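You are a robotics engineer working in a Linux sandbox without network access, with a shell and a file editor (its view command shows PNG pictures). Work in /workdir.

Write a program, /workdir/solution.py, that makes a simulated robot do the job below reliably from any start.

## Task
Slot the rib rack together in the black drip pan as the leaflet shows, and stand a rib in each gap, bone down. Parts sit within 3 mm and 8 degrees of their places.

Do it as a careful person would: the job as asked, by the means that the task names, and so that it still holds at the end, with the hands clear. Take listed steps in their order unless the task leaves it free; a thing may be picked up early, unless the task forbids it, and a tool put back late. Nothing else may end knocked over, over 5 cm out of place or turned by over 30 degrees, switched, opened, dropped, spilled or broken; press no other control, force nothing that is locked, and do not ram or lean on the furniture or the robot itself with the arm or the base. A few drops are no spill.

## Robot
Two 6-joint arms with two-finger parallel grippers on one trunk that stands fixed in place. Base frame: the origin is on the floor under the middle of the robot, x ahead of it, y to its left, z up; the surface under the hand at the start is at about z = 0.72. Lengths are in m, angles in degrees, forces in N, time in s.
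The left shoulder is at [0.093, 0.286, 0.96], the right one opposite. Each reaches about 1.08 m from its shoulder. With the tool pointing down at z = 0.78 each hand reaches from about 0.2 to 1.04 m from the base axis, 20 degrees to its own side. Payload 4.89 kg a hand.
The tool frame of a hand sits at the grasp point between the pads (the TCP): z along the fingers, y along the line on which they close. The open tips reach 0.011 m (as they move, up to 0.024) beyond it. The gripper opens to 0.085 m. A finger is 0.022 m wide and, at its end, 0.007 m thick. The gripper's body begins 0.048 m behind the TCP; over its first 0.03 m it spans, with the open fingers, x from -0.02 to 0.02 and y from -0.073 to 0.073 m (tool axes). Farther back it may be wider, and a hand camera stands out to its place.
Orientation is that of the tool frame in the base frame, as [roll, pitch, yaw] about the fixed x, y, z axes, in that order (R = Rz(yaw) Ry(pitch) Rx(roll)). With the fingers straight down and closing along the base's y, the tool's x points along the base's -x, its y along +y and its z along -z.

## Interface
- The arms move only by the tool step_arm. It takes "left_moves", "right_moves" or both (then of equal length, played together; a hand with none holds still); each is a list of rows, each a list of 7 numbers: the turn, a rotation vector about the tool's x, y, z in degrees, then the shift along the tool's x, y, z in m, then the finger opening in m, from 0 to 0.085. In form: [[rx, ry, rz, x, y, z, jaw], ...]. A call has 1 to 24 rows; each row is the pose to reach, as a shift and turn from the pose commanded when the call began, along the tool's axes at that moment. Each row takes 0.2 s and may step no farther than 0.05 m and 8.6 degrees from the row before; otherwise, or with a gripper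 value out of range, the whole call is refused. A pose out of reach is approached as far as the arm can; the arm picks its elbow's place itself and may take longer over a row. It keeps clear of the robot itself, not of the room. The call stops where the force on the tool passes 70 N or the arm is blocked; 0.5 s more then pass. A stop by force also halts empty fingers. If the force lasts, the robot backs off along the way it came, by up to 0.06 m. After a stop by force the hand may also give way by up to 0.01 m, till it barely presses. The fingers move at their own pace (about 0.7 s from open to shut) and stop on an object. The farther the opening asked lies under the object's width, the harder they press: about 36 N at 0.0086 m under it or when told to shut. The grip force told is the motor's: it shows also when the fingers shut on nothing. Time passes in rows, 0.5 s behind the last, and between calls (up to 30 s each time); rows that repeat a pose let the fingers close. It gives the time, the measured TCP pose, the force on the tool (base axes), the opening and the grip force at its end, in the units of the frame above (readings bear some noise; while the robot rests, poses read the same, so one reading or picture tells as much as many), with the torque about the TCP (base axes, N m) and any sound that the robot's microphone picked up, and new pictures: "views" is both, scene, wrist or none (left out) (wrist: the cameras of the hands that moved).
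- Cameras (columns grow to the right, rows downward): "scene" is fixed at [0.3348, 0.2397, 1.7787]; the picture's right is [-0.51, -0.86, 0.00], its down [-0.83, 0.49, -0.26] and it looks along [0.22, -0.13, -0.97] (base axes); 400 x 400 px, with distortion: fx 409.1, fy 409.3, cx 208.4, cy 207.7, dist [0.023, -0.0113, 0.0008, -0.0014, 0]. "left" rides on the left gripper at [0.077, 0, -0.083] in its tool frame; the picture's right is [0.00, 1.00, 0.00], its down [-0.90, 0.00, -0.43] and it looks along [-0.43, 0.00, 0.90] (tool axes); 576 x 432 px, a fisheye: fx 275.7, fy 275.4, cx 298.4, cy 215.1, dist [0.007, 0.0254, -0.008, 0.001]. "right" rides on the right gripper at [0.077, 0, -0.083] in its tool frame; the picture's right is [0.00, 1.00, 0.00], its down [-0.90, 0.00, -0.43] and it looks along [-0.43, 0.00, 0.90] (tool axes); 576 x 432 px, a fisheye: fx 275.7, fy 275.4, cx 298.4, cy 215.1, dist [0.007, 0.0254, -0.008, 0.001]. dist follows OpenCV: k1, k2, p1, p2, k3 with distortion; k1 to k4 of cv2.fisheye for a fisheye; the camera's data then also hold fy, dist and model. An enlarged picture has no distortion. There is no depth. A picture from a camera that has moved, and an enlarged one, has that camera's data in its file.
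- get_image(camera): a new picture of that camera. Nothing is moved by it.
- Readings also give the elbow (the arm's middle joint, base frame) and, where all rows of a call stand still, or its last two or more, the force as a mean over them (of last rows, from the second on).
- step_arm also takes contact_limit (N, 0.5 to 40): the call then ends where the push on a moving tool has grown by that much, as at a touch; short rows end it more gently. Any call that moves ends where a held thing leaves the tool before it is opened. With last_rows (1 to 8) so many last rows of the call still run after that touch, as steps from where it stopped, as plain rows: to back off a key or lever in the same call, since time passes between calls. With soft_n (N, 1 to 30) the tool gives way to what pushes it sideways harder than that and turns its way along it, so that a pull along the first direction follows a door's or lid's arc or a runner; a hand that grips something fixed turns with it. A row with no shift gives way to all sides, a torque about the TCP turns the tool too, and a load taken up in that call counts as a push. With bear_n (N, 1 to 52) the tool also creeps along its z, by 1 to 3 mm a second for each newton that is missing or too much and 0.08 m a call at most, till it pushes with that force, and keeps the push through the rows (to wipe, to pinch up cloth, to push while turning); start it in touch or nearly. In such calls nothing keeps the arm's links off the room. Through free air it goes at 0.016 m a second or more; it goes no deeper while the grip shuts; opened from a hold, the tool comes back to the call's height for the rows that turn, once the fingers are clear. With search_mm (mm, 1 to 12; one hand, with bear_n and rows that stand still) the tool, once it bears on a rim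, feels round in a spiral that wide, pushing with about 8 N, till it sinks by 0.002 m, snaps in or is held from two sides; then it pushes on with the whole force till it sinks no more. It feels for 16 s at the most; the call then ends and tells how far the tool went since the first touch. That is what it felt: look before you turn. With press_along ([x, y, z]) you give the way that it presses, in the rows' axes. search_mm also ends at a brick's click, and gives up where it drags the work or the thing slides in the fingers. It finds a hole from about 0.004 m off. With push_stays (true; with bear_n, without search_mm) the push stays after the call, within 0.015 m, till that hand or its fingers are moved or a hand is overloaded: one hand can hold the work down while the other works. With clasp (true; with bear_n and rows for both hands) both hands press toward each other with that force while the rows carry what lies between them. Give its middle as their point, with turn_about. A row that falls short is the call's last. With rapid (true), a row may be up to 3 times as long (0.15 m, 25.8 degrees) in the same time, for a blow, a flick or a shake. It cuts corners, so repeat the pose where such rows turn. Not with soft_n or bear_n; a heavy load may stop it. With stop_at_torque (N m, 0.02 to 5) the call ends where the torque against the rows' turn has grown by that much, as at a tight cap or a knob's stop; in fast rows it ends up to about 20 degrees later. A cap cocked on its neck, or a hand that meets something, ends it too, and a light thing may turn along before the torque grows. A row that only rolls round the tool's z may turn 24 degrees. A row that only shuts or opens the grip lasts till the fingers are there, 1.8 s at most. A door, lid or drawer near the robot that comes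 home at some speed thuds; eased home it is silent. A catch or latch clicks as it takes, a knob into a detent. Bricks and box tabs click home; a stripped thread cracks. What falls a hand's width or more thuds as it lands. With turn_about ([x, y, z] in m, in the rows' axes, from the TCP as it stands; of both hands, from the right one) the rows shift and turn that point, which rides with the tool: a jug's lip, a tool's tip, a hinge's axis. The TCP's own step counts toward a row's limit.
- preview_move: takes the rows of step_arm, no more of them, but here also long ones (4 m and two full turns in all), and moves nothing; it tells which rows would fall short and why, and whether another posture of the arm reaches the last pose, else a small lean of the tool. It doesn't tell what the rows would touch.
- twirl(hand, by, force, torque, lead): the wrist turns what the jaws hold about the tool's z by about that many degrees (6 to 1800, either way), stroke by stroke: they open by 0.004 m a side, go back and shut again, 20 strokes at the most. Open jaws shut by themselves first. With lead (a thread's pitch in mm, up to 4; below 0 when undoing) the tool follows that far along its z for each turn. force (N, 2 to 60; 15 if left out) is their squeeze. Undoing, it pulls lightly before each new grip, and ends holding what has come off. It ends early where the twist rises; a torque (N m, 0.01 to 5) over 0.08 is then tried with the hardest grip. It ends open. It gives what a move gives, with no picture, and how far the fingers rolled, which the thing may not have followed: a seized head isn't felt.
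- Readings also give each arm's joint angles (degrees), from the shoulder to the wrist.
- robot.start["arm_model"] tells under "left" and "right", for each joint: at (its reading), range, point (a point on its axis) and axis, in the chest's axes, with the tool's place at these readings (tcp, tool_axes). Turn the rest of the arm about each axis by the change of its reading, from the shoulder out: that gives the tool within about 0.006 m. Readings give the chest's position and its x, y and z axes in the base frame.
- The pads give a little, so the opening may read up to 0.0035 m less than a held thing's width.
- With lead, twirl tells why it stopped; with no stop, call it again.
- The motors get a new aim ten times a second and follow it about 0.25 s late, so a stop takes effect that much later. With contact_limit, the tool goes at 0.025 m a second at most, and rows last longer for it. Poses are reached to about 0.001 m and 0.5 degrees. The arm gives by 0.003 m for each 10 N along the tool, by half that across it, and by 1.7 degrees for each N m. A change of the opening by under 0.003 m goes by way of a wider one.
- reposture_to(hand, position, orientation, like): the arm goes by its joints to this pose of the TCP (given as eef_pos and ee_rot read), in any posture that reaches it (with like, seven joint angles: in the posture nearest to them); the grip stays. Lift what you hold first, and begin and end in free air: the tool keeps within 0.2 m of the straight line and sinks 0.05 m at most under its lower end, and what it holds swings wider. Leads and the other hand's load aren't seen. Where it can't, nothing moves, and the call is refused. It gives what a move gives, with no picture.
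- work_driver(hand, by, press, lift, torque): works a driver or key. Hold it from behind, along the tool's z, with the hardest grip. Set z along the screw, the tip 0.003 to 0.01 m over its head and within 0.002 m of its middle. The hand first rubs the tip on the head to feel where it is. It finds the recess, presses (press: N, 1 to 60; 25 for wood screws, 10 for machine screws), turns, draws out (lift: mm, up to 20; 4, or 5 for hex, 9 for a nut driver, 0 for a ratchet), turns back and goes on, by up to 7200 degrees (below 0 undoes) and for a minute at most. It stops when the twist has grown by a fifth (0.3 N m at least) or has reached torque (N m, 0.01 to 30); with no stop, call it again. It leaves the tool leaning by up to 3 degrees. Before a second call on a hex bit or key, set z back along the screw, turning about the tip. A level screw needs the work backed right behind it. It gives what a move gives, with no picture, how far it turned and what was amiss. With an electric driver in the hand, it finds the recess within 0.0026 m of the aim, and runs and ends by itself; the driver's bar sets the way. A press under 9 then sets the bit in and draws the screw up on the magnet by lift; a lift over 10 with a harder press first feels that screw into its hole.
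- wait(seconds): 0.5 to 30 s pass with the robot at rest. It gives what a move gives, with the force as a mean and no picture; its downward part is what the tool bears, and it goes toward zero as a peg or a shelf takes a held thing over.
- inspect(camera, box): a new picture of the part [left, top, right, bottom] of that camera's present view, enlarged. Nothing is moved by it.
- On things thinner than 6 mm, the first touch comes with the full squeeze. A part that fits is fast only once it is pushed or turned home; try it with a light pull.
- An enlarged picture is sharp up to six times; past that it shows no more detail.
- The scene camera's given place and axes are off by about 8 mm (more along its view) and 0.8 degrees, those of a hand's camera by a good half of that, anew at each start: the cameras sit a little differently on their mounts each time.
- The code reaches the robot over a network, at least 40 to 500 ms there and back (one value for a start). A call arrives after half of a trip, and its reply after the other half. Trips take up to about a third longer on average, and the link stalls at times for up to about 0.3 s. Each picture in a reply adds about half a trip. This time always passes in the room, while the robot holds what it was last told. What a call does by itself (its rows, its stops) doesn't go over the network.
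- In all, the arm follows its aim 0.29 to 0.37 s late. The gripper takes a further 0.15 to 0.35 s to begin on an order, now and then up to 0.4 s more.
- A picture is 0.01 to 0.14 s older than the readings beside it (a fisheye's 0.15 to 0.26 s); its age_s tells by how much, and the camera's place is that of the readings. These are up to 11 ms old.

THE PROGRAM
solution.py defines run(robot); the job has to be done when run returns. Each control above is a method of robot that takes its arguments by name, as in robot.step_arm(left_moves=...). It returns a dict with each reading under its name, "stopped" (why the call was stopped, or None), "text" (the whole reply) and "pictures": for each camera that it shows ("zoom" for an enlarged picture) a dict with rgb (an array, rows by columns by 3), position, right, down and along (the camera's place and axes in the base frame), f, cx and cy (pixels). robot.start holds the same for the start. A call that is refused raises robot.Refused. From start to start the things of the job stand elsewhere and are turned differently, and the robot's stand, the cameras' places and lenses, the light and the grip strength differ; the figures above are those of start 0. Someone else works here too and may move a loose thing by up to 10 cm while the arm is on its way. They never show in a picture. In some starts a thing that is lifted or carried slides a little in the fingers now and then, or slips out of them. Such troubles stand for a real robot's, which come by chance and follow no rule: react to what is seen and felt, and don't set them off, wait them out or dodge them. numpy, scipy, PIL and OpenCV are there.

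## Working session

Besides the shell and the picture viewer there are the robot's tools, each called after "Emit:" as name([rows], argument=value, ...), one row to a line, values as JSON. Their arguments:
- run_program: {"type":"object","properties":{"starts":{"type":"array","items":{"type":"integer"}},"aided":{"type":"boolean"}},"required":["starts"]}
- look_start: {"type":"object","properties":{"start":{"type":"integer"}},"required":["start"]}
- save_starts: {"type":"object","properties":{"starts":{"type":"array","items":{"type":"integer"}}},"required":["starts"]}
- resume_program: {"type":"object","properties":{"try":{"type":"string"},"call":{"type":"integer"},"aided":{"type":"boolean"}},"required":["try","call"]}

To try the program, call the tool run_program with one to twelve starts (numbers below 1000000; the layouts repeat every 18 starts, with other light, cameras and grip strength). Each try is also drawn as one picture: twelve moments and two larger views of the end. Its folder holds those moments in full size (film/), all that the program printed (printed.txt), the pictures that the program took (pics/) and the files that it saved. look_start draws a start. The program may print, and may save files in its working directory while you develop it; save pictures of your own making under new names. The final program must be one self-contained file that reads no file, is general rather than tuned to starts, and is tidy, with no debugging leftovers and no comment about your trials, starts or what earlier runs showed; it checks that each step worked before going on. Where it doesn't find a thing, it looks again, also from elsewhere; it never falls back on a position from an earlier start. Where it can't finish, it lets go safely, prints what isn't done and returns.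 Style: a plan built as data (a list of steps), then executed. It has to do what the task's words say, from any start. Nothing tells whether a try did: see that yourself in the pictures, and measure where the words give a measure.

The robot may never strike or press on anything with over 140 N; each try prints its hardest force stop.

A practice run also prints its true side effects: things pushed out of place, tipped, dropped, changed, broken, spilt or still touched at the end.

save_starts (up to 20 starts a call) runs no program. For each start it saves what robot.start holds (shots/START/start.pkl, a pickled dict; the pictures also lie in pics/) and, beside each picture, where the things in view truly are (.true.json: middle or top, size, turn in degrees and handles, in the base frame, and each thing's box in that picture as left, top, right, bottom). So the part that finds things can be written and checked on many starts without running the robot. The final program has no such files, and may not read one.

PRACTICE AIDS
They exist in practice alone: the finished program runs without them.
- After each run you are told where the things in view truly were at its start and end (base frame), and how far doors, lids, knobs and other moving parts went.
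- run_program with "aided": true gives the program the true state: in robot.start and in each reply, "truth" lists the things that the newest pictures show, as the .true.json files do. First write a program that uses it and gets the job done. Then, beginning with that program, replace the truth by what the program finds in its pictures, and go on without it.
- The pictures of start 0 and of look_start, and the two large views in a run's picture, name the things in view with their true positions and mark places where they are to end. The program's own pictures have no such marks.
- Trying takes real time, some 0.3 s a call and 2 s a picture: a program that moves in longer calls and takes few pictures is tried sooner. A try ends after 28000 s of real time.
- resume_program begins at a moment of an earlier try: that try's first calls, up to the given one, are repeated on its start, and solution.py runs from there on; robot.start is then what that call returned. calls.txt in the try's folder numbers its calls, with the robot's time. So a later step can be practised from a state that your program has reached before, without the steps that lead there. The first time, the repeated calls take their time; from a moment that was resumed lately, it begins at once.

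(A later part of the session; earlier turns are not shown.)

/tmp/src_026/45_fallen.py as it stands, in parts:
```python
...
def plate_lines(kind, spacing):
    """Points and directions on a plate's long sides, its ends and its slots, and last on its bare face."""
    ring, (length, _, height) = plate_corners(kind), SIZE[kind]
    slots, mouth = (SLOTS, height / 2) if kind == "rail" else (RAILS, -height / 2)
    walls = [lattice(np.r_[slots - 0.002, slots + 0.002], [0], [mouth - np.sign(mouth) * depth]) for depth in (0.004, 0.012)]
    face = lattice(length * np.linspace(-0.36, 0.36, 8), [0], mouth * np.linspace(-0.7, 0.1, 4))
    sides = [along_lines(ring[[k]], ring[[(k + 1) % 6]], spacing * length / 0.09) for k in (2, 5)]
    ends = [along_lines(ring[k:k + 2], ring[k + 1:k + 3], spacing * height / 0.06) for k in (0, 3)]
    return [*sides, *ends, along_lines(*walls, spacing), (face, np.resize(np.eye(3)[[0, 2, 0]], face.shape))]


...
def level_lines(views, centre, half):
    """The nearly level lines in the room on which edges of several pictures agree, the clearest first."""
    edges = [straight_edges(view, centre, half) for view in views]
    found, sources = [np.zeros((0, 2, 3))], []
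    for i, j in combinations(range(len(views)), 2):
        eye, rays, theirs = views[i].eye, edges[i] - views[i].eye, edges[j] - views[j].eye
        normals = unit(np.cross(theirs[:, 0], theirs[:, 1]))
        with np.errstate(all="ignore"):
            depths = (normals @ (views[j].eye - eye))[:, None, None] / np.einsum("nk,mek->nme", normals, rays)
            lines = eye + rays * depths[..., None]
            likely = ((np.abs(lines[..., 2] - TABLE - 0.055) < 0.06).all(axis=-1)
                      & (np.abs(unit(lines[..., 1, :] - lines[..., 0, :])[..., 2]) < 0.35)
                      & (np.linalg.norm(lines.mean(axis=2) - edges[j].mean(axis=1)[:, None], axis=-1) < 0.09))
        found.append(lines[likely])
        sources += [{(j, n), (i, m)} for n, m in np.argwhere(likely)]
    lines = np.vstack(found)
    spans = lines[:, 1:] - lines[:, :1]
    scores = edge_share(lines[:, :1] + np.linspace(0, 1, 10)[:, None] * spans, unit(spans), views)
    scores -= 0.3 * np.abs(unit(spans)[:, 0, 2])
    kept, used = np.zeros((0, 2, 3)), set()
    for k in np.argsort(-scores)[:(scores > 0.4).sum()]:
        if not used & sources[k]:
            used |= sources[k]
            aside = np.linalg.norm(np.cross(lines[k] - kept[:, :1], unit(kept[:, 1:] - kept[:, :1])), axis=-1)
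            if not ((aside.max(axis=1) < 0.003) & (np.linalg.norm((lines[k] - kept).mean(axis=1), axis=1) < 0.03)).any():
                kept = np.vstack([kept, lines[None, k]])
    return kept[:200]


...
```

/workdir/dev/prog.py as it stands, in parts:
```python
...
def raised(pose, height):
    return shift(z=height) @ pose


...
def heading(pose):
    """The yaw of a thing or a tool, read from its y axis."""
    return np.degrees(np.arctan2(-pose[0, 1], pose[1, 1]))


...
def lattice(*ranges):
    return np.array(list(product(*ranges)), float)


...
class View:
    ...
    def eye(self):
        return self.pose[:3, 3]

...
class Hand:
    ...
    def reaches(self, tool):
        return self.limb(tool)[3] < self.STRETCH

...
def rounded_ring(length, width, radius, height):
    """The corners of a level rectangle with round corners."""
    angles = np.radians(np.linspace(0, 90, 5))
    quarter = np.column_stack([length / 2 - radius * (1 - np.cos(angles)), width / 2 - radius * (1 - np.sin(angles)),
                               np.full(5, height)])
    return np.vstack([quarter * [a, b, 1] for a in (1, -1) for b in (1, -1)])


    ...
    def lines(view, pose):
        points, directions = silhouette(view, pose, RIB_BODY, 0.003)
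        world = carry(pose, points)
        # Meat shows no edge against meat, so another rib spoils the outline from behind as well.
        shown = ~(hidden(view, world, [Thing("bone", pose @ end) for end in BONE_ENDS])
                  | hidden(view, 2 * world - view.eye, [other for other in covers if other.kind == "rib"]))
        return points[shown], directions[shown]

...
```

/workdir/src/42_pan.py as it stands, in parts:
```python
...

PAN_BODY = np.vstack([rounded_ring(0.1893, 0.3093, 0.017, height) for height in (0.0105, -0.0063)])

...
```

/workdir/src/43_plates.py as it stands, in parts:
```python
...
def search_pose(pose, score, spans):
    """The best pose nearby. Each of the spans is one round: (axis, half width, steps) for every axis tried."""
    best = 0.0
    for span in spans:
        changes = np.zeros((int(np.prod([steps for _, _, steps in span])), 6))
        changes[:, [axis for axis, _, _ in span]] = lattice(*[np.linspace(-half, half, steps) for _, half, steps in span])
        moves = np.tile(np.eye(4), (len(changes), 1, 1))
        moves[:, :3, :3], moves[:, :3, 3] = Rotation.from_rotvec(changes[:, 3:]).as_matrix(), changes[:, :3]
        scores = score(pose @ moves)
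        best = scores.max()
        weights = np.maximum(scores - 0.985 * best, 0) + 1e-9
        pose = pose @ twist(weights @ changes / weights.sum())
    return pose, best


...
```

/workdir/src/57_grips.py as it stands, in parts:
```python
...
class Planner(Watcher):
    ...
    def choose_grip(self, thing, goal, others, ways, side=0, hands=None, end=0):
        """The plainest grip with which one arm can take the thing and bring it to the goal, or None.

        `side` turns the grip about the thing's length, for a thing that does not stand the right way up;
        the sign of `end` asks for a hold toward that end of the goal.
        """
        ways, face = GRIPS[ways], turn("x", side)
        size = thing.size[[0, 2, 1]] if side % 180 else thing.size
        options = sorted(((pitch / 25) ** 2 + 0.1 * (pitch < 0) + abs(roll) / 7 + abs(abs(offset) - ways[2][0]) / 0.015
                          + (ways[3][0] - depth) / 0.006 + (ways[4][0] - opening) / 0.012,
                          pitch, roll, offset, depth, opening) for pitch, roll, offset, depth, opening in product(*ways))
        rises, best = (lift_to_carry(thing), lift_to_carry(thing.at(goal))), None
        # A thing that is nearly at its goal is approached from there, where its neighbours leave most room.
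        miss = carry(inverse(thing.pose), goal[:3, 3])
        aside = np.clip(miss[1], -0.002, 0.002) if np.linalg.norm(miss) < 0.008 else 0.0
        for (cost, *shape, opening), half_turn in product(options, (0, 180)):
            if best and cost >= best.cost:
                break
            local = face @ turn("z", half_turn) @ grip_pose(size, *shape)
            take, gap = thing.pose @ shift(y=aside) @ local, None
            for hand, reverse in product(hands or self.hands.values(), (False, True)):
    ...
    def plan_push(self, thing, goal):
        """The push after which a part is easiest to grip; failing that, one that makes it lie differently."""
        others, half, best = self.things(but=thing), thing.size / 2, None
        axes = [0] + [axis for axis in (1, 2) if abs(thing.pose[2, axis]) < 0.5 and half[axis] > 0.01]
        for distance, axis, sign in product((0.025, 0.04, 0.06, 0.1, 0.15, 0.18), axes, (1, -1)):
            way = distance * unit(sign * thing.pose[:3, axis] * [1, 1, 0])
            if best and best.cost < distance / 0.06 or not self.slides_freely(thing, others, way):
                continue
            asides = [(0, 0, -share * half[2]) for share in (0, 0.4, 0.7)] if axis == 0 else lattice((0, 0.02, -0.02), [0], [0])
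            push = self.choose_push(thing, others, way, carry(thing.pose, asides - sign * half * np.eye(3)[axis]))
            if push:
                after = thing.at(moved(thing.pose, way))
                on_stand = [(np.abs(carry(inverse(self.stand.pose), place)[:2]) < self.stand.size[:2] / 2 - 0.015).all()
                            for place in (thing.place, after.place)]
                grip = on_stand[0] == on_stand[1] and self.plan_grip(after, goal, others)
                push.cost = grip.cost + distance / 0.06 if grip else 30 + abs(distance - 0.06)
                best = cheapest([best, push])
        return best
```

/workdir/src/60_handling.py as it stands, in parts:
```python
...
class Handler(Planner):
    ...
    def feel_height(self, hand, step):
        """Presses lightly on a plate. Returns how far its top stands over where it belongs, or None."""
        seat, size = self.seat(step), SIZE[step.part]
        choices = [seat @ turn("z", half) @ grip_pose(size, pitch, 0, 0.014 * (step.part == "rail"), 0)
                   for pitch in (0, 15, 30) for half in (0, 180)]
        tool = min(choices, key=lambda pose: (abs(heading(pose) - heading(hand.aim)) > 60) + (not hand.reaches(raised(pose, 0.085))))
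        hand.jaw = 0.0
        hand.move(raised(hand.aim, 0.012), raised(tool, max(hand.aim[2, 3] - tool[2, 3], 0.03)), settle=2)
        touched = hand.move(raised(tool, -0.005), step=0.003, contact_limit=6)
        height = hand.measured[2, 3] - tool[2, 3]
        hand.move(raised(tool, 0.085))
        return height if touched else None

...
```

```bash
cd /workdir; python3 - <<'EOF'
import re
def sub(f,a,b):
    s=open(f).read(); assert s.count(a)==1,(f,a,s.count(a)); open(f,'w').write(s.replace(a,b))
sub('src/42_pan.py','rounded_ring(0.1893, 0.3093, 0.017, height) for height in (0.0105, -0.0063)','rounded_ring(0.189, 0.309, 0.017, height) for height in (0.0115, -0.009)')
sub('src/43_plates.py','''        changes = np.zeros((int(np.prod([steps for _, _, steps in span])), 6))
        changes[:, [axis for axis, _, _ in span]] = lattice(*[np.linspace(-half, half, steps) for _, half, steps in span])
''','''        grid = lattice(*[np.linspace(-half, half, steps) for _, half, steps in span])
        changes = grid @ np.eye(6)[[axis for axis, _, _ in span]]
''')
sub('src/45_fallen.py','''    walls = [lattice(np.r_[slots - 0.002, slots + 0.002], [0], [mouth - np.sign(mouth) * depth]) for depth in (0.004, 0.012)]
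''','''    walls = [lattice(np.r_[slots - 0.002, slots + 0.002], [0], [mouth - np.sign(mouth) * depth])
             for depth in (0.004, 0.012)]
''')
sub('src/45_fallen.py','''            if not ((aside.max(axis=1) < 0.003) & (np.linalg.norm((lines[k] - kept).mean(axis=1), axis=1) < 0.03)).any():
''','''            between_middles = np.linalg.norm((lines[k] - kept).mean(axis=1), axis=1)
            if not ((aside.max(axis=1) < 0.003) & (between_middles < 0.03)).any():
''')
sub('src/57_grips.py','''        options = sorted(((pitch / 25) ** 2 + 0.1 * (pitch < 0) + abs(roll) / 7 + abs(abs(offset) - ways[2][0]) / 0.015
                          + (ways[3][0] - depth) / 0.006 + (ways[4][0] - opening) / 0.012,
                          pitch, roll, offset, depth, opening) for pitch, roll, offset, depth, opening in product(*ways))
''','''        options = sorted(((pitch / 25) ** 2 + 0.1 * (pitch < 0) + abs(roll) / 7 + abs(abs(offset) - ways[2][0]) / 0.015
                          + (ways[3][0] - depth) / 0.006 + (ways[4][0] - opening) / 0.012,
                          pitch, roll, offset, depth, opening)
                         for pitch, roll, offset, depth, opening in product(*ways))
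''')
sub('src/57_grips.py','''            asides = [(0, 0, -share * half[2]) for share in (0, 0.4, 0.7)] if axis == 0 else lattice((0, 0.02, -0.02), [0], [0])
''','''            asides = np.outer((0, 0.02, -0.02), (1, 0, 0)) if axis else np.outer((0, -0.4, -0.7), (0, 0, half[2]))
''')
sub('src/60_handling.py','''        tool = min(choices, key=lambda pose: (abs(heading(pose) - heading(hand.aim)) > 60) + (not hand.reaches(raised(pose, 0.085))))
''','''        tool = min(choices, key=lambda pose: ((abs(heading(pose) - heading(hand.aim)) > 60)
                                              + (not hand.reaches(raised(pose, 0.085)))))
''')
EOF
awk 'length>120 {print FILENAME": "FNR": "length}' src/*.py; python3 dev/build.py; cat dev/spy.py; cat dev/slip.py; cat dev/randplate.py; cat dev/randmix.py
```

```text
2101 lines
# ---- dev only: logging proxy
import pickle as _pk, sys as _sys, traceback as _tb
_K={'long slotted rail':'rail','divider plate':'divider','rubbed beef rib':'rib','black drip pan':'pan','grooved plate stand':'stand'}
class _Spy:
    log=[]; truth=[]; clock=0; n=0
    def __init__(s,r): s._r=r; s.start=r.start; s.Refused=r.Refused; s._keep('start',{},r.start)
    def _keep(s,name,kw,o):
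        _Spy.clock=o.get('clock',_Spy.clock); _Spy.truth=[t for t in o.get('truth',[]) if t['name'] in _K]
        f=_sys._getframe(2); st=[]
        while f is not None and len(st)<14: st.append(f.f_code.co_name); f=f.f_back
        d={k:v for k,v in o.items() if k not in('pictures','truth','arm_model','text')}
        d.update(call=_Spy.n,name=name,stack=st,truth=[{k:v for k,v in t.items() if k!='box'} for t in _Spy.truth],pics=list(o.get('pictures',{})),kw={k:(v if 'moves' not in k else (len(v),v[-1])) for k,v in kw.items()})
        d['notes']=[l for l in o.get('text','').split('\n') if any(w in l for w in('leant','sound','left the','short','reach','heard'))]
        if 'bear_n' in kw: d['text']=o.get('text','')
        _Spy.log.append(d); _Spy.n+=1
    def __getattr__(s,name):
        def call(**kw):
            o=getattr(s._r,name)(**kw); s._keep(name,kw,o); return o
        return call
def _note(*a): _Spy.log.append(dict(note=a,clock=_Spy.clock,call=_Spy.n-1))
def _watch(owner,name,show):
    f=getattr(owner,name) if owner else globals()[name]
    def g(*a,**k):
        try: r=f(*a,**k)
        except Exception as e: _note(name,'raised',repr(e)); raise
        _note(name,*show(r,*a)); return r
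    if owner: setattr(owner,name,g)
    else: globals()[name]=g
_run=run
def run(robot):
    try: _run(_Spy(robot))
    except Exception: _note('crash',_tb.format_exc()); print(_tb.format_exc()[-200:])
    finally: _pk.dump(_Spy.log,open('log.pkl','wb'))
_watch(Handler,'lower',lambda r,s,h,st:(st.name,r.copy(),h.measured[:3,3]-r[:3,3]))
_watch(Handler,'work_in',lambda r,s,h,g,w:(w,r))
_watch(Handler,'feel_height',lambda r,s,h,st:(st.name,r))
_watch(Handler,'take',lambda r,s,t,g:(t.kind,g.hand.side,r and r.side,t.pose.copy(),g.cost,g.local.copy()))
_watch(Handler,'shove',lambda r,s,p:(p.thing.pose.copy(),p.hand.side,p.stroke,p.cost))
_watch(Handler,'close_on',lambda r,s,t,g:(t.kind,g.hand.side,r,g.hand.width,g.hand.force,g.hand.held))
_watch(Handler,'hand_over',lambda r,s,h,g:(h.side,g.goal.copy()))
_watch(Watcher,'gather',lambda r,s,k,p:(k,s.missing(k),len(s.strays)))
_watch(None,'find_fallen',lambda r,*a:(r[0] and r[0].pose.copy(),r[0] and f'{tilt(r[0].pose):.0f}/{r[1]:.2f}'))
_watch(Handler,'set_down',lambda r,s,h,p:(p.copy(),))
_watch(Watcher,'confirm',lambda r,s,t,v:(t.kind,r,t.pose.copy()))
_watch(Watcher,'locate_pan',lambda r,s,*a:(s.pan.pose.copy(),))
_watch(Watcher,'check_pan',lambda r,s,*a:(s.pan.pose.copy(),))
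_watch(Watcher,'locate_plates',lambda r,s,*a:(s.stand.pose.copy(),''.join(p.kind[0] for p in s.stock)))
_watch(Watcher,'locate_ribs',lambda r,s,*a:(len(s.ribs),[(*np.round(x.place,3).tolist(),round(tilt(x.pose))) for x in s.ribs]))
_watch(Watcher,'survey',lambda r,s,*a:(len(s.ribs),s.leaflet and s.leaflet.pose.copy()))
_watch(None,'calibrate',lambda r,v:(len(r),_pk.dump({x.hand.side:x.hand.mount for x in v},open('mount.pkl','wb'))))
# ---- dev only: lets go of chosen parts at a random moment of their way
class _Slip:
    kinds={}; plan={}; picks=0; left=None
_play=Hand.play
def _slipping(self,poses,**o):
    if self.load is None or _Slip.left is None or o: return _play(self,poses,**o)
    if _Slip.left>=len(poses): _Slip.left-=len(poses); return _play(self,poses,**o)
    n,_Slip.left=_Slip.left,None; back=inverse(self.aim); part=poses[:min(n+4,24)]; n=min(n,len(part)-1)
    rows=[[*map(float,np.degrees(c[3:])),*map(float,c[:3]),float(self.jaw if k<n else min(self.width+0.012,0.085))] for k,c in enumerate(untwist(back@p) for p in part)]
    self.reply=self.robot.step_arm(**{self.side+'_moves':rows})
    self.reply=self.robot.step_arm(**{self.side+'_moves':[[0,0,0,0,0,0,float(self.jaw)]]})
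    self.aim,self.readings=self.measured,0; _note('SLIP',self.load.kind,self.aim.copy())
    return 'the held thing left the tool'
Hand.play=_slipping
_lift=Handler.lift
def _arming(self,thing,grip):
    k=_Slip.kinds[thing.kind]=_Slip.kinds.get(thing.kind,-1)+1; _Slip.left=_Slip.plan.get(_Slip.picks,_Slip.plan.get((thing.kind,k))); _Slip.picks+=1
    return _lift(self,thing,grip)
Handler.lift=_arming
# ---- dev only: two plate slips a run, no ribs
_run0=_run
def _run(robot):
    rng=np.random.default_rng(int(np.asarray(robot.start['pictures']['scene']['rgb']).sum()))
    _Slip.plan={('rail',int(rng.integers(0,2))):int(rng.integers(6,22)),('divider',int(rng.integers(0,5))):int(rng.integers(6,16))}
    PLAN[:]=[s for s in PLAN if s.action in('survey','fit_plate','withdraw')]
    _note('plan',_Slip.plan); _run0(robot)
# ---- dev only: mixed slips
_run0=_run
def _run(robot):
    seed=int(np.asarray(robot.start['pictures']['scene']['rgb']).sum()); rng=np.random.default_rng(seed)
    if seed in [37978946, 50872619]:
        _Slip.plan={('rib',int(rng.integers(0,2))):int(rng.integers(11,21)),('rib',int(rng.integers(3,5))):int(rng.integers(7,20))}
    elif seed in [53716977, 41905783, 48818057]:
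        _Slip.plan={('rail',int(rng.integers(0,2))):int(rng.integers(6,22)),('divider',int(rng.integers(0,5))):int(rng.integers(6,16))}
        PLAN[:]=[s for s in PLAN if s.action in('survey','fit_plate','withdraw')]
    else:
        _Slip.plan={('divider',int(rng.integers(0,5))):int(rng.integers(8,17)),('rib',int(rng.integers(1,4))):int(rng.integers(9,20))}
    _note('plan',_Slip.plan); _run0(robot)
```

Emit:
run_program(starts=[201,202,203,204,205,206,207,208,209,210,211,212])

```text
start 201: the program ran to its end; ended at 689 s after 373 calls; force stops 0; side effects: none; picture: runs/028_start201/film.png
truly, at the start (base frame, m): long slotted rail middle [0.804, 0.147, 0.746], turned 3.0 degrees; long slotted rail middle [0.802, 0.182, 0.746], turned 3.0 degrees; divider plate middle [0.724, 0.213, 0.76], turned 3.0 degrees; divider plate middle [0.876, 0.221, 0.76], turned 3.0 degrees; divider plate middle [0.722, 0.248, 0.76], turned 3.0 degrees; divider plate middle [0.874, 0.256, 0.76], turned 3.0 degrees; divider plate middle [0.72, 0.283, 0.76], turned 3.0 degrees; rubbed beef rib middle [0.616, -0.351, 0.75], turned -87.0 degrees; rubbed beef rib middle [0.686, -0.35, 0.75], turned -92.0 degrees; rubbed beef rib middle [0.756, -0.349, 0.75], turned -88.0 degrees; rubbed beef rib middle [0.826, -0.348, 0.75], turned -91.0 degrees; white rib tray middle [0.721, -0.35, 0.727], turned -89.0 degrees; grooved plate stand middle [0.8, 0.217, 0.73], turned -87.0 degrees; black drip pan middle [0.76, -0.057, 0.732], turned -90.0 degrees; glaze cup middle [0.68, -0.496, 0.735], turned -90.0 degrees; slaw cup middle [0.8, -0.496, 0.735], turned -90.0 degrees
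truly, at the end (base frame, m): long slotted rail middle [0.795, -0.056, 0.742], turned -90.0 degrees; long slotted rail middle [0.725, -0.056, 0.742], turned -90.0 degrees; divider plate middle [0.76, -0.166, 0.762], turned 0.0 degrees; divider plate middle [0.76, -0.111, 0.762], turned 0.0 degrees; divider plate middle [0.76, -0.057, 0.762], turned 0.0 degrees; divider plate middle [0.76, 0.054, 0.762], turned 0.0 degrees; divider plate middle [0.761, -0.001, 0.762], turned 0.0 degrees; rubbed beef rib middle [0.761, 0.027, 0.786], turned 0.0 degrees; rubbed beef rib middle [0.76, -0.028, 0.786], turned -180.0 degrees; rubbed beef rib middle [0.759, -0.084, 0.786], turned 0.0 degrees; rubbed beef rib middle [0.76, -0.14, 0.786], turned -180.0 degrees; glaze cup middle [0.68, -0.496, 0.735], turned -90.0 degrees; brown takeaway box left lid wing middle [0.627, -0.693, 0.721], turned to 0.0 degrees (shut 90.0, open 0.0)
truly, parts that move: brown takeaway box lid flap turns from 90 (shut) to 0 (open) degrees: 0 at the start, 0 to 0 on the way, 0 at the end; brown takeaway box left lid wing turns from 90 (shut) to 0 (open) degrees: 0 at the start, 0 to 0 on the way, 0 at the end

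start 202: the program ran to its end; ended at 721 s after 352 calls; force stops 0; side effects: none; picture: runs/028_start202/film.png
truly, at the start (base frame, m): long slotted rail middle [0.711, 0.153, 0.746], turned -3.0 degrees; long slotted rail middle [0.713, 0.188, 0.746], turned -3.0 degrees; divider plate middle [0.639, 0.227, 0.76], turned -3.0 degrees; divider plate middle [0.791, 0.218, 0.76], turned -3.0 degrees; divider plate middle [0.641, 0.262, 0.76], turned -3.0 degrees; divider plate middle [0.793, 0.253, 0.76], turned -3.0 degrees; divider plate middle [0.643, 0.297, 0.76], turned -3.0 degrees; rubbed beef rib middle [0.605, -0.036, 0.746], turned 85.0 degrees; rubbed beef rib middle [0.951, -0.276, 0.746], turned 131.0 degrees; rubbed beef rib middle [0.783, -0.352, 0.75], turned -87.0 degrees; rubbed beef rib middle [0.853, -0.35, 0.75], turned -90.0 degrees; grooved plate stand middle [0.715, 0.223, 0.73], turned -93.0 degrees; black drip pan middle [0.76, -0.057, 0.732], turned -90.0 degrees; white rib tray middle [0.748, -0.353, 0.727], turned -88.0 degrees
truly, at the end (base frame, m): long slotted rail middle [0.794, -0.055, 0.742], turned -90.0 degrees; long slotted rail middle [0.724, -0.057, 0.742], turned -89.0 degrees; divider plate middle [0.76, -0.166, 0.762], turned 1.0 degrees; divider plate middle [0.759, -0.111, 0.762], turned 1.0 degrees; divider plate middle [0.759, -0.056, 0.762], turned 1.0 degrees; divider plate middle [0.758, -0.001, 0.762], turned 1.0 degrees; divider plate middle [0.758, 0.054, 0.762], turned 0.0 degrees; rubbed beef rib middle [0.758, 0.028, 0.786], turned 0.0 degrees; rubbed beef rib middle [0.76, -0.139, 0.786], turned -179.0 degrees; rubbed beef rib middle [0.759, -0.029, 0.786], turned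 1.0 degrees; rubbed beef rib middle [0.76, -0.083, 0.786], turned -180.0 degrees; glaze cup middle [0.68, -0.496, 0.735], turned -90.0 degrees; brown takeaway box left lid wing middle [0.627, -0.693, 0.721], turned to 0.0 degrees (shut 90.0, open 0.0)
truly, parts that move: brown takeaway box lid flap turns from 90 (shut) to 0 (open) degrees: 0 at the start, 0 to 0 on the way, 0 at the end; brown takeaway box left lid wing turns from 90 (shut) to 0 (open) degrees: 0 at the start, 0 to 0 on the way, 0 at the end

start 203: the program ran to its end; ended at 589 s after 331 calls; force stops 0; side effects: none; picture: runs/028_start203/film.png
truly, at the start (base frame, m): long slotted rail middle [0.754, 0.141, 0.746], turned 1.0 degrees; long slotted rail middle [0.753, 0.176, 0.746], turned 1.0 degrees; divider plate middle [0.677, 0.21, 0.76], turned 1.0 degrees; divider plate middle [0.829, 0.213, 0.76], turned 1.0 degrees; divider plate middle [0.676, 0.245, 0.76], turned 1.0 degrees; divider plate middle [0.828, 0.248, 0.76], turned 1.0 degrees; divider plate middle [0.675, 0.28, 0.76], turned 1.0 degrees; rubbed beef rib middle [0.668, -0.338, 0.75], turned -85.0 degrees; rubbed beef rib middle [1.002, -0.261, 0.746], turned 125.0 degrees; rubbed beef rib middle [0.772, -0.349, 0.75], turned -87.0 degrees; rubbed beef rib middle [0.842, -0.346, 0.75], turned -90.0 degrees; white rib tray middle [0.737, -0.35, 0.727], turned -88.0 degrees; glaze cup middle [0.68, -0.496, 0.735], turned -90.0 degrees; slaw cup middle [0.8, -0.496, 0.735], turned -90.0 degrees; grooved plate stand middle [0.753, 0.211, 0.73], turned -89.0 degrees; black drip pan middle [0.76, -0.057, 0.732], turned -90.0 degrees
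truly, at the end (base frame, m): long slotted rail middle [0.795, -0.058, 0.742], turned 90.0 degrees; long slotted rail middle [0.725, -0.058, 0.742], turned 90.0 degrees; divider plate middle [0.76, -0.168, 0.762], turned 0.0 degrees; divider plate middle [0.761, -0.113, 0.762], turned 0.0 degrees; divider plate middle [0.76, -0.058, 0.762], turned 0.0 degrees; divider plate middle [0.761, -0.002, 0.762], turned 0.0 degrees; divider plate middle [0.76, 0.053, 0.762], turned 0.0 degrees; rubbed beef rib middle [0.76, 0.027, 0.786], turned 0.0 degrees; rubbed beef rib middle [0.76, -0.141, 0.786], turned 180.0 degrees; rubbed beef rib middle [0.759, -0.084, 0.786], turned 0.0 degrees; rubbed beef rib middle [0.76, -0.03, 0.786], turned 180.0 degrees; glaze cup middle [0.68, -0.496, 0.735], turned -90.0 degrees; brown takeaway box left lid wing middle [0.627, -0.693, 0.721], turned to 0.0 degrees (shut 90.0, open 0.0)
truly, parts that move: brown takeaway box lid flap turns from 90 (shut) to 0 (open) degrees: 0 at the start, 0 to 0 on the way, 0 at the end; brown takeaway box left lid wing turns from 90 (shut) to 0 (open) degrees: 0 at the start, 0 to 0 on the way, 0 at the end; brown takeaway box right lid wing turns from 90 (shut) to 0 (open) degrees: 0 at the start, 0 to 0 on the way, 0 at the end

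start 204: the program ran to its end; ended at 541 s after 348 calls; force stops 0; side effects: none; picture: runs/028_start204/film.png
truly, at the start (base frame, m): long slotted rail middle [0.734, 0.185, 0.746], turned 2.0 degrees; long slotted rail middle [0.733, 0.22, 0.746], turned 2.0 degrees; divider plate middle [0.655, 0.252, 0.76], turned 2.0 degrees; divider plate middle [0.807, 0.258, 0.76], turned 2.0 degrees; divider plate middle [0.654, 0.287, 0.76], turned 2.0 degrees; divider plate middle [0.806, 0.293, 0.76], turned 2.0 degrees; divider plate middle [0.653, 0.322, 0.76], turned 2.0 degrees; rubbed beef rib middle [0.617, -0.289, 0.75], turned -87.0 degrees; rubbed beef rib middle [0.687, -0.288, 0.75], turned -92.0 degrees; rubbed beef rib middle [0.757, -0.287, 0.75], turned -88.0 degrees; rubbed beef rib middle [0.944, -0.115, 0.746], turned 68.0 degrees; grooved plate stand middle [0.731, 0.255, 0.73], turned -88.0 degrees; white rib tray middle [0.722, -0.288, 0.727], turned -89.0 degrees; glaze cup middle [0.68, -0.446, 0.735], turned -90.0 degrees
truly, at the end (base frame, m): long slotted rail middle [0.795, -0.007, 0.742], turned 90.0 degrees; long slotted rail middle [0.725, -0.007, 0.742], turned 90.0 degrees; divider plate middle [0.76, -0.117, 0.762], turned 0.0 degrees; divider plate middle [0.76, -0.061, 0.762], turned 0.0 degrees; divider plate middle [0.759, -0.007, 0.762], turned 0.0 degrees; divider plate middle [0.76, 0.048, 0.762], turned 0.0 degrees; divider plate middle [0.76, 0.103, 0.762], turned 0.0 degrees; rubbed beef rib middle [0.76, 0.077, 0.786], turned 0.0 degrees; rubbed beef rib middle [0.759, 0.023, 0.786], turned -180.0 degrees; rubbed beef rib middle [0.76, -0.034, 0.786], turned 0.0 degrees; rubbed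 beef rib middle [0.758, -0.09, 0.786], turned 0.0 degrees; brown takeaway box left lid wing middle [0.627, -0.643, 0.721], turned to 0.0 degrees (shut 90.0, open 0.0); glaze cup middle [0.68, -0.446, 0.735], turned -90.0 degrees; brown takeaway box left back ear middle [0.617, -0.755, 0.721], turned to 0.0 degrees (shut 90.0, open 0.0)
truly, parts that move: brown takeaway box lid flap turns from 90 (shut) to 0 (open) degrees: 0 at the start, 0 to 0 on the way, 0 at the end; brown takeaway box left lid wing turns from 90 (shut) to 0 (open) degrees: 0 at the start, 0 to 0 on the way, 0 at the end; brown takeaway box left back ear turns from 90 (shut) to 0 (open) degrees: 0 at the start, 0 to 0 on the way, 0 at the end

start 205: the program ran to its end; ended at 674 s after 336 calls; force stops 0; side effects: none; picture: runs/028_start205/film.png
truly, at the start (base frame, m): long slotted rail middle [0.713, 0.29, 0.746], turned 1.0 degrees; long slotted rail middle [0.713, 0.325, 0.746], turned 1.0 degrees; divider plate middle [0.636, 0.359, 0.76], turned 1.0 degrees; divider plate middle [0.788, 0.362, 0.76], turned 1.0 degrees; divider plate middle [0.635, 0.394, 0.76], turned 1.0 degrees; divider plate middle [0.787, 0.397, 0.76], turned 1.0 degrees; divider plate middle [0.635, 0.429, 0.76], turned 1.0 degrees; rubbed beef rib middle [0.677, -0.202, 0.75], turned -87.0 degrees; rubbed beef rib middle [0.747, -0.201, 0.75], turned -92.0 degrees; rubbed beef rib middle [0.817, -0.2, 0.75], turned -88.0 degrees; rubbed beef rib middle [0.911, -0.208, 0.75], turned -85.0 degrees; white rib tray middle [0.782, -0.201, 0.727], turned -89.0 degrees; glaze cup middle [0.68, -0.346, 0.735], turned -90.0 degrees; slaw cup middle [0.8, -0.346, 0.735], turned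 -90.0 degrees; black drip pan middle [0.76, 0.093, 0.732], turned -90.0 degrees; grooved plate stand middle [0.712, 0.36, 0.73], turned -89.0 degrees
truly, at the end (base frame, m): long slotted rail middle [0.795, 0.093, 0.742], turned -90.0 degrees; long slotted rail middle [0.725, 0.092, 0.742], turned -90.0 degrees; divider plate middle [0.76, -0.018, 0.762], turned 0.0 degrees; divider plate middle [0.76, 0.037, 0.762], turned 0.0 degrees; divider plate middle [0.76, 0.092, 0.762], turned 0.0 degrees; divider plate middle [0.76, 0.147, 0.762], turned 0.0 degrees; divider plate middle [0.761, 0.202, 0.762], turned 0.0 degrees; rubbed beef rib middle [0.759, 0.177, 0.786], turned 0.0 degrees; rubbed beef rib middle [0.761, 0.01, 0.786], turned -180.0 degrees; rubbed beef rib middle [0.76, 0.064, 0.786], turned 0.0 degrees; rubbed beef rib middle [0.759, 0.12, 0.786], turned 0.0 degrees; brown takeaway box left lid wing middle [0.627, -0.543, 0.721], turned to 0.0 degrees (shut 90.0, open 0.0); brown takeaway box left back ear middle [0.617, -0.655, 0.721], turned to 0.0 degrees (shut 90.0, open 0.0); brown takeaway box left side middle [0.617, -0.768, 0.721], turned to 0.0 degrees (shut 90.0, open 0.0)
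truly, parts that move: brown takeaway box lid flap turns from 90 (shut) to 0 (open) degrees: 0 at the start, 0 to 0 on the way, 0 at the end; brown takeaway box left lid wing turns from 90 (shut) to 0 (open) degrees: 0 at the start, 0 to 0 on the way, 0 at the end; brown takeaway box left back ear turns from 90 (shut) to 0 (open) degrees: 0 at the start, 0 to 0 on the way, 0 at the end; brown takeaway box left side turns from 90 (shut) to 0 (open) degrees: 0 at the start, 0 to 0 on the way, 0 at the end; brown takeaway box lid turns from 90 (shut) to 0 (open) degrees: 0 at the start, 0 to 0 on the way, 0 at the end

start 206: the program ran to its end; ended at 589 s after 335 calls; force stops 0; side effects: none; picture: runs/028_start206/film.png
truly, at the start (base frame, m): long slotted rail middle [0.711, 0.203, 0.746], turned 0.0 degrees; long slotted rail middle [0.71, 0.238, 0.746], turned 0.0 degrees; divider plate middle [0.634, 0.273, 0.76], turned 0.0 degrees; divider plate middle [0.786, 0.273, 0.76], turned 0.0 degrees; divider plate middle [0.634, 0.308, 0.76], turned 0.0 degrees; divider plate middle [0.786, 0.308, 0.76], turned 0.0 degrees; divider plate middle [0.634, 0.343, 0.76], turned 0.0 degrees; rubbed beef rib middle [0.61, -0.293, 0.75], turned -89.0 degrees; rubbed beef rib middle [0.68, -0.294, 0.75], turned -94.0 degrees; rubbed beef rib middle [0.75, -0.296, 0.75], turned -90.0 degrees; rubbed beef rib middle [0.922, -0.288, 0.746], turned -100.0 degrees; white rib tray middle [0.715, -0.295, 0.727], turned -91.0 degrees; grooved plate stand middle [0.71, 0.273, 0.73], turned -90.0 degrees; glaze cup middle [0.68, -0.446, 0.735], turned -90.0 degrees; black drip pan middle [0.76, -0.007, 0.732], turned -90.0 degrees; slaw cup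 middle [0.8, -0.446, 0.735], turned -90.0 degrees
truly, at the end (base frame, m): long slotted rail middle [0.795, -0.008, 0.742], turned -90.0 degrees; long slotted rail middle [0.725, -0.008, 0.742], turned -90.0 degrees; divider plate middle [0.76, -0.118, 0.762], turned 0.0 degrees; divider plate middle [0.76, -0.062, 0.762], turned 0.0 degrees; divider plate middle [0.76, -0.007, 0.762], turned 0.0 degrees; divider plate middle [0.76, 0.103, 0.762], turned 0.0 degrees; divider plate middle [0.76, 0.047, 0.762], turned 0.0 degrees; rubbed beef rib middle [0.76, -0.034, 0.786], turned 0.0 degrees; rubbed beef rib middle [0.76, 0.02, 0.786], turned 180.0 degrees; rubbed beef rib middle [0.76, -0.091, 0.786], turned 0.0 degrees; rubbed beef rib middle [0.76, 0.076, 0.786], turned 180.0 degrees; brown takeaway box left lid wing middle [0.627, -0.643, 0.721], turned to 0.0 degrees (shut 90.0, open 0.0); glaze cup middle [0.68, -0.446, 0.735], turned -90.0 degrees; brown takeaway box left back ear middle [0.617, -0.755, 0.721], turned to 0.0 degrees (shut 90.0, open 0.0)
truly, parts that move: brown takeaway box lid flap turns from 90 (shut) to 0 (open) degrees: 0 at the start, 0 to 0 on the way, 0 at the end; brown takeaway box left lid wing turns from 90 (shut) to 0 (open) degrees: 0 at the start, 0 to 0 on the way, 0 at the end; brown takeaway box left back ear turns from 90 (shut) to 0 (open) degrees: 0 at the start, 0 to 0 on the way, 0 at the end; brown takeaway box lid turns from 90 (shut) to 0 (open) degrees: 0 at the start, 0 to 0 on the way, 0 at the end

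start 207: the program ran to its end; ended at 961 s after 493 calls; force stops 0; side effects: none; picture: runs/028_start207/film.png
truly, at the start (base frame, m): long slotted rail middle [0.722, -0.011, 0.746], turned 2.0 degrees; long slotted rail middle [0.721, 0.024, 0.746], turned 2.0 degrees; divider plate middle [0.643, 0.055, 0.76], turned 2.0 degrees; divider plate middle [0.795, 0.062, 0.76], turned 2.0 degrees; divider plate middle [0.642, 0.09, 0.76], turned 2.0 degrees; divider plate middle [0.794, 0.097, 0.76], turned 2.0 degrees; divider plate middle [0.64, 0.125, 0.76], turned 2.0 degrees; rubbed beef rib middle [0.626, -0.498, 0.75], turned -87.0 degrees; rubbed beef rib middle [0.589, -0.25, 0.746], turned -76.0 degrees; rubbed beef rib middle [0.721, -0.477, 0.75], turned -72.0 degrees; rubbed beef rib middle [0.946, -0.381, 0.746], turned 96.0 degrees; white rib tray middle [0.731, -0.497, 0.727], turned -89.0 degrees; black drip pan middle [0.76, -0.207, 0.732], turned -90.0 degrees; grooved plate stand middle [0.719, 0.059, 0.73], turned -88.0 degrees; glaze cup middle [0.68, -0.646, 0.735], turned -90.0 degrees; slaw cup middle [0.8, -0.646, 0.735], turned -90.0 degrees
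truly, at the end (base frame, m): long slotted rail middle [0.795, -0.208, 0.742], turned 90.0 degrees; long slotted rail middle [0.725, -0.208, 0.742], turned 90.0 degrees; divider plate middle [0.76, -0.318, 0.762], turned 0.0 degrees; divider plate middle [0.76, -0.262, 0.762], turned 0.0 degrees; divider plate middle [0.761, -0.098, 0.762], turned 0.0 degrees; divider plate middle [0.76, -0.208, 0.762], turned 0.0 degrees; divider plate middle [0.76, -0.153, 0.762], turned 0.0 degrees; rubbed beef rib middle [0.761, -0.236, 0.786], turned 0.0 degrees; rubbed beef rib middle [0.761, -0.179, 0.786], turned 0.0 degrees; rubbed beef rib middle [0.759, -0.124, 0.786], turned 0.0 degrees; rubbed beef rib middle [0.761, -0.291, 0.786], turned -180.0 degrees; glaze cup middle [0.68, -0.646, 0.735], turned -90.0 degrees
truly, parts that move: brown takeaway box lid flap turns from 90 (shut) to 0 (open) degrees: 0 at the start, 0 to 0 on the way, 0 at the end; brown takeaway box left lid wing turns from 90 (shut) to 0 (open) degrees: 0 at the start, 0 to 0 on the way, 0 at the end

start 208: the program ran to its end; ended at 794 s after 405 calls; force stops 0; side effects: none; picture: runs/028_start208/film.png
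truly, at the start (base frame, m): long slotted rail middle [0.743, 0.249, 0.746], turned -3.0 degrees; long slotted rail middle [0.745, 0.284, 0.746], turned -3.0 degrees; divider plate middle [0.671, 0.323, 0.76], turned -3.0 degrees; divider plate middle [0.823, 0.315, 0.76], turned -3.0 degrees; divider plate middle [0.673, 0.358, 0.76], turned -3.0 degrees; divider plate middle [0.825, 0.35, 0.76], turned -3.0 degrees; divider plate middle [0.675, 0.393, 0.76], turned -3.0 degrees; rubbed beef rib middle [0.649, -0.249, 0.75], turned -88.0 degrees; rubbed beef rib middle [0.923, -0.029, 0.746], turned -106.0 degrees; rubbed beef rib middle [0.789, -0.25, 0.75], turned -89.0 degrees; rubbed beef rib middle [0.859, -0.25, 0.75], turned -92.0 degrees; white rib tray middle [0.754, -0.249, 0.727], turned -90.0 degrees; grooved plate stand middle [0.747, 0.319, 0.73], turned -93.0 degrees; black drip pan middle [0.76, 0.043, 0.732], turned -90.0 degrees; glaze cup middle [0.68, -0.396, 0.735], turned -90.0 degrees; slaw cup middle [0.8, -0.396, 0.735], turned -90.0 degrees
truly, at the end (base frame, m): long slotted rail middle [0.794, 0.044, 0.742], turned -90.0 degrees; long slotted rail middle [0.724, 0.044, 0.742], turned -90.0 degrees; divider plate middle [0.759, -0.066, 0.762], turned 0.0 degrees; divider plate middle [0.759, 0.099, 0.762], turned 0.0 degrees; divider plate middle [0.759, -0.011, 0.762], turned 0.0 degrees; divider plate middle [0.759, 0.154, 0.762], turned 0.0 degrees; divider plate middle [0.759, 0.044, 0.762], turned 0.0 degrees; rubbed beef rib middle [0.759, 0.127, 0.786], turned 0.0 degrees; rubbed beef rib middle [0.76, -0.039, 0.786], turned -180.0 degrees; rubbed beef rib middle [0.759, 0.018, 0.786], turned 1.0 degrees; rubbed beef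 rib middle [0.759, 0.072, 0.786], turned 180.0 degrees; brown takeaway box left lid wing middle [0.627, -0.593, 0.721], turned to 0.0 degrees (shut 90.0, open 0.0); brown takeaway box left back ear middle [0.617, -0.705, 0.721], turned to 0.0 degrees (shut 90.0, open 0.0); glaze cup middle [0.68, -0.396, 0.735], turned -90.0 degrees
truly, parts that move: brown takeaway box lid flap turns from 90 (shut) to 0 (open) degrees: 0 at the start, 0 to 0 on the way, 0 at the end; brown takeaway box left lid wing turns from 90 (shut) to 0 (open) degrees: 0 at the start, 0 to 0 on the way, 0 at the end; brown takeaway box left back ear turns from 90 (shut) to 0 (open) degrees: 0 at the start, 0 to 0 on the way, 0 at the end

start 209: the program ran to its end; ended at 620 s after 322 calls; force stops 0; side effects: none; picture: runs/028_start209/film.png
truly, at the start (base frame, m): long slotted rail middle [0.81, 0.09, 0.746], turned -3.0 degrees; long slotted rail middle [0.812, 0.125, 0.746], turned -3.0 degrees; divider plate middle [0.738, 0.164, 0.76], turned -3.0 degrees; divider plate middle [0.89, 0.156, 0.76], turned -3.0 degrees; divider plate middle [0.74, 0.199, 0.76], turned -3.0 degrees; divider plate middle [0.891, 0.191, 0.76], turned -3.0 degrees; divider plate middle [0.742, 0.234, 0.76], turned -3.0 degrees; rubbed beef rib middle [0.618, -0.386, 0.75], turned -89.0 degrees; rubbed beef rib middle [0.931, -0.172, 0.746], turned -91.0 degrees; rubbed beef rib middle [0.719, -0.401, 0.75], turned 59.0 degrees; rubbed beef rib middle [0.848, -0.406, 0.75], turned 91.0 degrees; white rib tray middle [0.723, -0.389, 0.727], turned -91.0 degrees; black drip pan middle [0.76, -0.107, 0.732], turned -90.0 degrees; glaze cup middle [0.68, -0.546, 0.735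], turned -90.0 degrees; slaw cup middle [0.8, -0.546, 0.735], turned -90.0 degrees; grooved plate stand middle [0.814, 0.16, 0.73], turned -93.0 degrees
truly, at the end (base frame, m): long slotted rail middle [0.793, -0.108, 0.742], turned 90.0 degrees; long slotted rail middle [0.723, -0.108, 0.742], turned 90.0 degrees; divider plate middle [0.757, -0.218, 0.762], turned 0.0 degrees; divider plate middle [0.757, -0.163, 0.762], turned 0.0 degrees; divider plate middle [0.757, -0.108, 0.762], turned 0.0 degrees; divider plate middle [0.758, -0.053, 0.762], turned 0.0 degrees; divider plate middle [0.758, 0.002, 0.762], turned 0.0 degrees; rubbed beef rib middle [0.758, -0.135, 0.786], turned 0.0 degrees; rubbed beef rib middle [0.758, -0.191, 0.786], turned -180.0 degrees; rubbed beef rib middle [0.758, -0.024, 0.786], turned 0.0 degrees; rubbed beef rib middle [0.757, -0.079, 0.786], turned -180.0 degrees; glaze cup middle [0.68, -0.546, 0.735], turned -90.0 degrees; brown takeaway box left lid wing middle [0.627, -0.743, 0.721], turned to 0.0 degrees (shut 90.0, open 0.0)
truly, parts that move: brown takeaway box lid flap turns from 90 (shut) to 0 (open) degrees: 0 at the start, 0 to 0 on the way, 0 at the end; brown takeaway box left lid wing turns from 90 (shut) to 0 (open) degrees: 0 at the start, 0 to 0 on the way, 0 at the end; brown takeaway box lid turns from 90 (shut) to 0 (open) degrees: 0 at the start, 0 to 0 on the way, 0 at the end

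start 210: the program ran to its end; ended at 808 s after 387 calls; force stops 0; side effects: none; picture: runs/028_start210/film.png
truly, at the start (base frame, m): long slotted rail middle [0.812, 0.207, 0.746], turned -2.0 degrees; long slotted rail middle [0.813, 0.242, 0.746], turned -2.0 degrees; divider plate middle [0.738, 0.279, 0.76], turned -2.0 degrees; divider plate middle [0.89, 0.274, 0.76], turned -2.0 degrees; divider plate middle [0.739, 0.314, 0.76], turned -2.0 degrees; divider plate middle [0.891, 0.309, 0.76], turned -2.0 degrees; divider plate middle [0.74, 0.349, 0.76], turned -2.0 degrees; rubbed beef rib middle [0.645, -0.292, 0.75], turned -88.0 degrees; rubbed beef rib middle [0.73, -0.286, 0.75], turned 99.0 degrees; rubbed beef rib middle [0.943, -0.175, 0.746], turned -2.0 degrees; rubbed beef rib middle [0.855, -0.292, 0.75], turned -92.0 degrees; black drip pan middle [0.76, -0.007, 0.732], turned -90.0 degrees; white rib tray middle [0.75, -0.292, 0.727], turned -90.0 degrees; glaze cup middle [0.68, -0.446, 0.735], turned -90.0 degrees
truly, at the end (base frame, m): long slotted rail middle [0.795, -0.007, 0.742], turned 90.0 degrees; long slotted rail middle [0.725, -0.007, 0.742], turned 90.0 degrees; divider plate middle [0.76, -0.117, 0.762], turned -1.0 degrees; divider plate middle [0.76, 0.048, 0.762], turned 0.0 degrees; divider plate middle [0.76, -0.062, 0.762], turned 0.0 degrees; divider plate middle [0.76, 0.103, 0.762], turned 0.0 degrees; divider plate middle [0.76, -0.007, 0.762], turned 0.0 degrees; rubbed beef rib middle [0.759, 0.021, 0.786], turned 0.0 degrees; rubbed beef rib middle [0.76, 0.076, 0.786], turned -180.0 degrees; rubbed beef rib middle [0.761, -0.09, 0.786], turned 0.0 degrees; rubbed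 beef rib middle [0.759, -0.035, 0.786], turned 180.0 degrees; brown takeaway box left lid wing middle [0.627, -0.643, 0.721], turned to 0.0 degrees (shut 90.0, open 0.0); glaze cup middle [0.68, -0.446, 0.735], turned -90.0 degrees; brown takeaway box left back ear middle [0.617, -0.755, 0.721], turned to 0.0 degrees (shut 90.0, open 0.0)
truly, parts that move: brown takeaway box lid flap turns from 90 (shut) to 0 (open) degrees: 0 at the start, 0 to 0 on the way, 0 at the end; brown takeaway box left lid wing turns from 90 (shut) to 0 (open) degrees: 0 at the start, 0 to 0 on the way, 0 at the end; brown takeaway box left back ear turns from 90 (shut) to 0 (open) degrees: 0 at the start, 0 to 0 on the way, 0 at the end

start 211: the program ran to its end; ended at 552 s after 344 calls; force stops 0; side effects: none; picture: runs/028_start211/film.png
truly, at the start (base frame, m): long slotted rail middle [0.766, 0.103, 0.746], turned 8.0 degrees; long slotted rail middle [0.761, 0.137, 0.746], turned 8.0 degrees; divider plate middle [0.681, 0.161, 0.76], turned 8.0 degrees; divider plate middle [0.831, 0.183, 0.76], turned 8.0 degrees; divider plate middle [0.676, 0.196, 0.76], turned 8.0 degrees; divider plate middle [0.826, 0.218, 0.76], turned 8.0 degrees; divider plate middle [0.671, 0.23, 0.76], turned 8.0 degrees; rubbed beef rib middle [0.614, -0.406, 0.75], turned -87.0 degrees; rubbed beef rib middle [0.684, -0.404, 0.75], turned -92.0 degrees; rubbed beef rib middle [0.754, -0.403, 0.75], turned -88.0 degrees; rubbed beef rib middle [0.824, -0.401, 0.75], turned -91.0 degrees; grooved plate stand middle [0.756, 0.172, 0.73], turned -82.0 degrees; white rib tray middle [0.719, -0.404, 0.727], turned -89.0 degrees; glaze cup middle [0.63, -0.546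, 0.735], turned -90.0 degrees; black drip pan middle [0.71, -0.107, 0.732], turned -90.0 degrees; slaw cup middle [0.75, -0.546, 0.735], turned -90.0 degrees
truly, at the end (base frame, m): long slotted rail middle [0.746, -0.107, 0.742], turned -90.0 degrees; long slotted rail middle [0.675, -0.107, 0.742], turned -90.0 degrees; divider plate middle [0.711, -0.217, 0.762], turned 0.0 degrees; divider plate middle [0.711, -0.162, 0.762], turned 0.0 degrees; divider plate middle [0.711, -0.107, 0.762], turned 0.0 degrees; divider plate middle [0.711, -0.052, 0.762], turned 0.0 degrees; divider plate middle [0.711, 0.003, 0.762], turned 0.0 degrees; rubbed beef rib middle [0.711, -0.024, 0.786], turned 0.0 degrees; rubbed beef rib middle [0.711, -0.135, 0.786], turned -180.0 degrees; rubbed beef rib middle [0.71, -0.08, 0.786], turned 1.0 degrees; rubbed beef rib middle [0.711, -0.19, 0.786], turned 0.0 degrees; glaze cup middle [0.63, -0.546, 0.735], turned -90.0 degrees; brown takeaway box left lid wing middle [0.577, -0.743, 0.721], turned to 0.0 degrees (shut 90.0, open 0.0); brown takeaway box lid flap middle [0.69, -0.643, 0.721], turned to 0.0 degrees (shut 90.0, open 0.0)
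truly, parts that move: brown takeaway box lid flap turns from 90 (shut) to 0 (open) degrees: 0 at the start, 0 to 0 on the way, 0 at the end; brown takeaway box left lid wing turns from 90 (shut) to 0 (open) degrees: 0 at the start, 0 to 0 on the way, 0 at the end; brown takeaway box lid turns from 90 (shut) to 0 (open) degrees: 0 at the start, 0 to 0 on the way, 0 at the end

start 212: the program ran to its end; ended at 596 s after 318 calls; force stops 0; side effects: none; picture: runs/028_start212/film.png
truly, at the start (base frame, m): long slotted rail middle [0.706, 0.202, 0.746], turned -4.0 degrees; long slotted rail middle [0.709, 0.237, 0.746], turned -4.0 degrees; divider plate middle [0.635, 0.277, 0.76], turned -4.0 degrees; divider plate middle [0.787, 0.266, 0.76], turned -4.0 degrees; divider plate middle [0.638, 0.312, 0.76], turned -4.0 degrees; divider plate middle [0.79, 0.301, 0.76], turned -4.0 degrees; divider plate middle [0.641, 0.347, 0.76], turned -4.0 degrees; rubbed beef rib middle [0.627, -0.296, 0.75], turned -88.0 degrees; rubbed beef rib middle [0.77, -0.302, 0.75], turned 23.0 degrees; rubbed beef rib middle [0.929, 0.049, 0.746], turned 73.0 degrees; rubbed beef rib middle [0.959, -0.281, 0.746], turned 109.0 degrees; white rib tray middle [0.732, -0.296, 0.727], turned -90.0 degrees; grooved plate stand middle [0.711, 0.271, 0.73], turned -94.0 degrees; black drip pan middle [0.76, -0.007, 0.732], turned -90.0 degrees; glaze cup middle [0.68, -0.446, 0.735], turned -90.0 degrees; slaw cup middle [0.8, -0.446, 0.735], turned -90.0 degrees
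truly, at the end (base frame, m): long slotted rail middle [0.795, -0.007, 0.742], turned 90.0 degrees; long slotted rail middle [0.725, -0.007, 0.742], turned 90.0 degrees; divider plate middle [0.76, -0.117, 0.762], turned 0.0 degrees; divider plate middle [0.76, -0.062, 0.762], turned 0.0 degrees; divider plate middle [0.76, -0.007, 0.762], turned 0.0 degrees; divider plate middle [0.76, 0.104, 0.762], turned 0.0 degrees; divider plate middle [0.76, 0.048, 0.762], turned 0.0 degrees; rubbed beef rib middle [0.759, 0.021, 0.786], turned 0.0 degrees; rubbed beef rib middle [0.759, 0.077, 0.786], turned 0.0 degrees; rubbed beef rib middle [0.759, -0.09, 0.786], turned 0.0 degrees; rubbed beef rib middle [0.759, -0.035, 0.786], turned 179.0 degrees; brown takeaway box left lid wing middle [0.627, -0.643, 0.721], turned to 0.0 degrees (shut 90.0, open 0.0); glaze cup middle [0.68, -0.446, 0.735], turned -90.0 degrees; brown takeaway box left back ear middle [0.617, -0.755, 0.721], turned to 0.0 degrees (shut 90.0, open 0.0)
truly, parts that move: brown takeaway box lid flap turns from 90 (shut) to 0 (open) degrees: 0 at the start, 0 to 0 on the way, 0 at the end; brown takeaway box left lid wing turns from 90 (shut) to 0 (open) degrees: 0 at the start, 0 to 0 on the way, 0 at the end; brown takeaway box left back ear turns from 90 (shut) to 0 (open) degrees: 0 at the start, 0 to 0 on the way, 0 at the end; brown takeaway box lid turns from 90 (shut) to 0 (open) degrees: 0 at the start, 0 to 0 on the way, 0 at the end; brown takeaway box right lid wing turns from 90 (shut) to 0 (open) degrees: 0 at the start, 0 to 0 on the way, 0 at the end
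```

```bash
cd /workdir; cp solution.py dev/good_028.txt; cat runs/028_*/printed.txt | head; cd dev; cat ends.py; OMP_NUM_THREADS=1 python3 ends.py '028_*'; ls ../runs/028_start207; ls ../runs/028_start207/film
```

```text
import sys,glob,os,json
from ds import *
ims=[]
for d in sorted(glob.glob('/workdir/runs/'+sys.argv[1])):
    fs=sorted([f for f in glob.glob(d+'/pics/*.png') if 'scene' not in f],key=lambda f:int(os.path.basename(f).split('_')[0]))
    im=np.array(Image.open(fs[-1]).convert('RGB'))[20:290,110:490].copy()
    cv2.putText(im,d.split('start')[1],(5,20),0,0.7,(255,255,0),2); ims.append(im)
sheet(ims,4)
calls.txt
film
film.png
pics
printed.txt
solution.py
00_0s.png
01_44s.png
02_86s.png
03_124s.png
04_174s.png
05_219s.png
06_303s.png
07_391s.png
08_543s.png
09_753s.png
10_836s.png
11_961s.png
```

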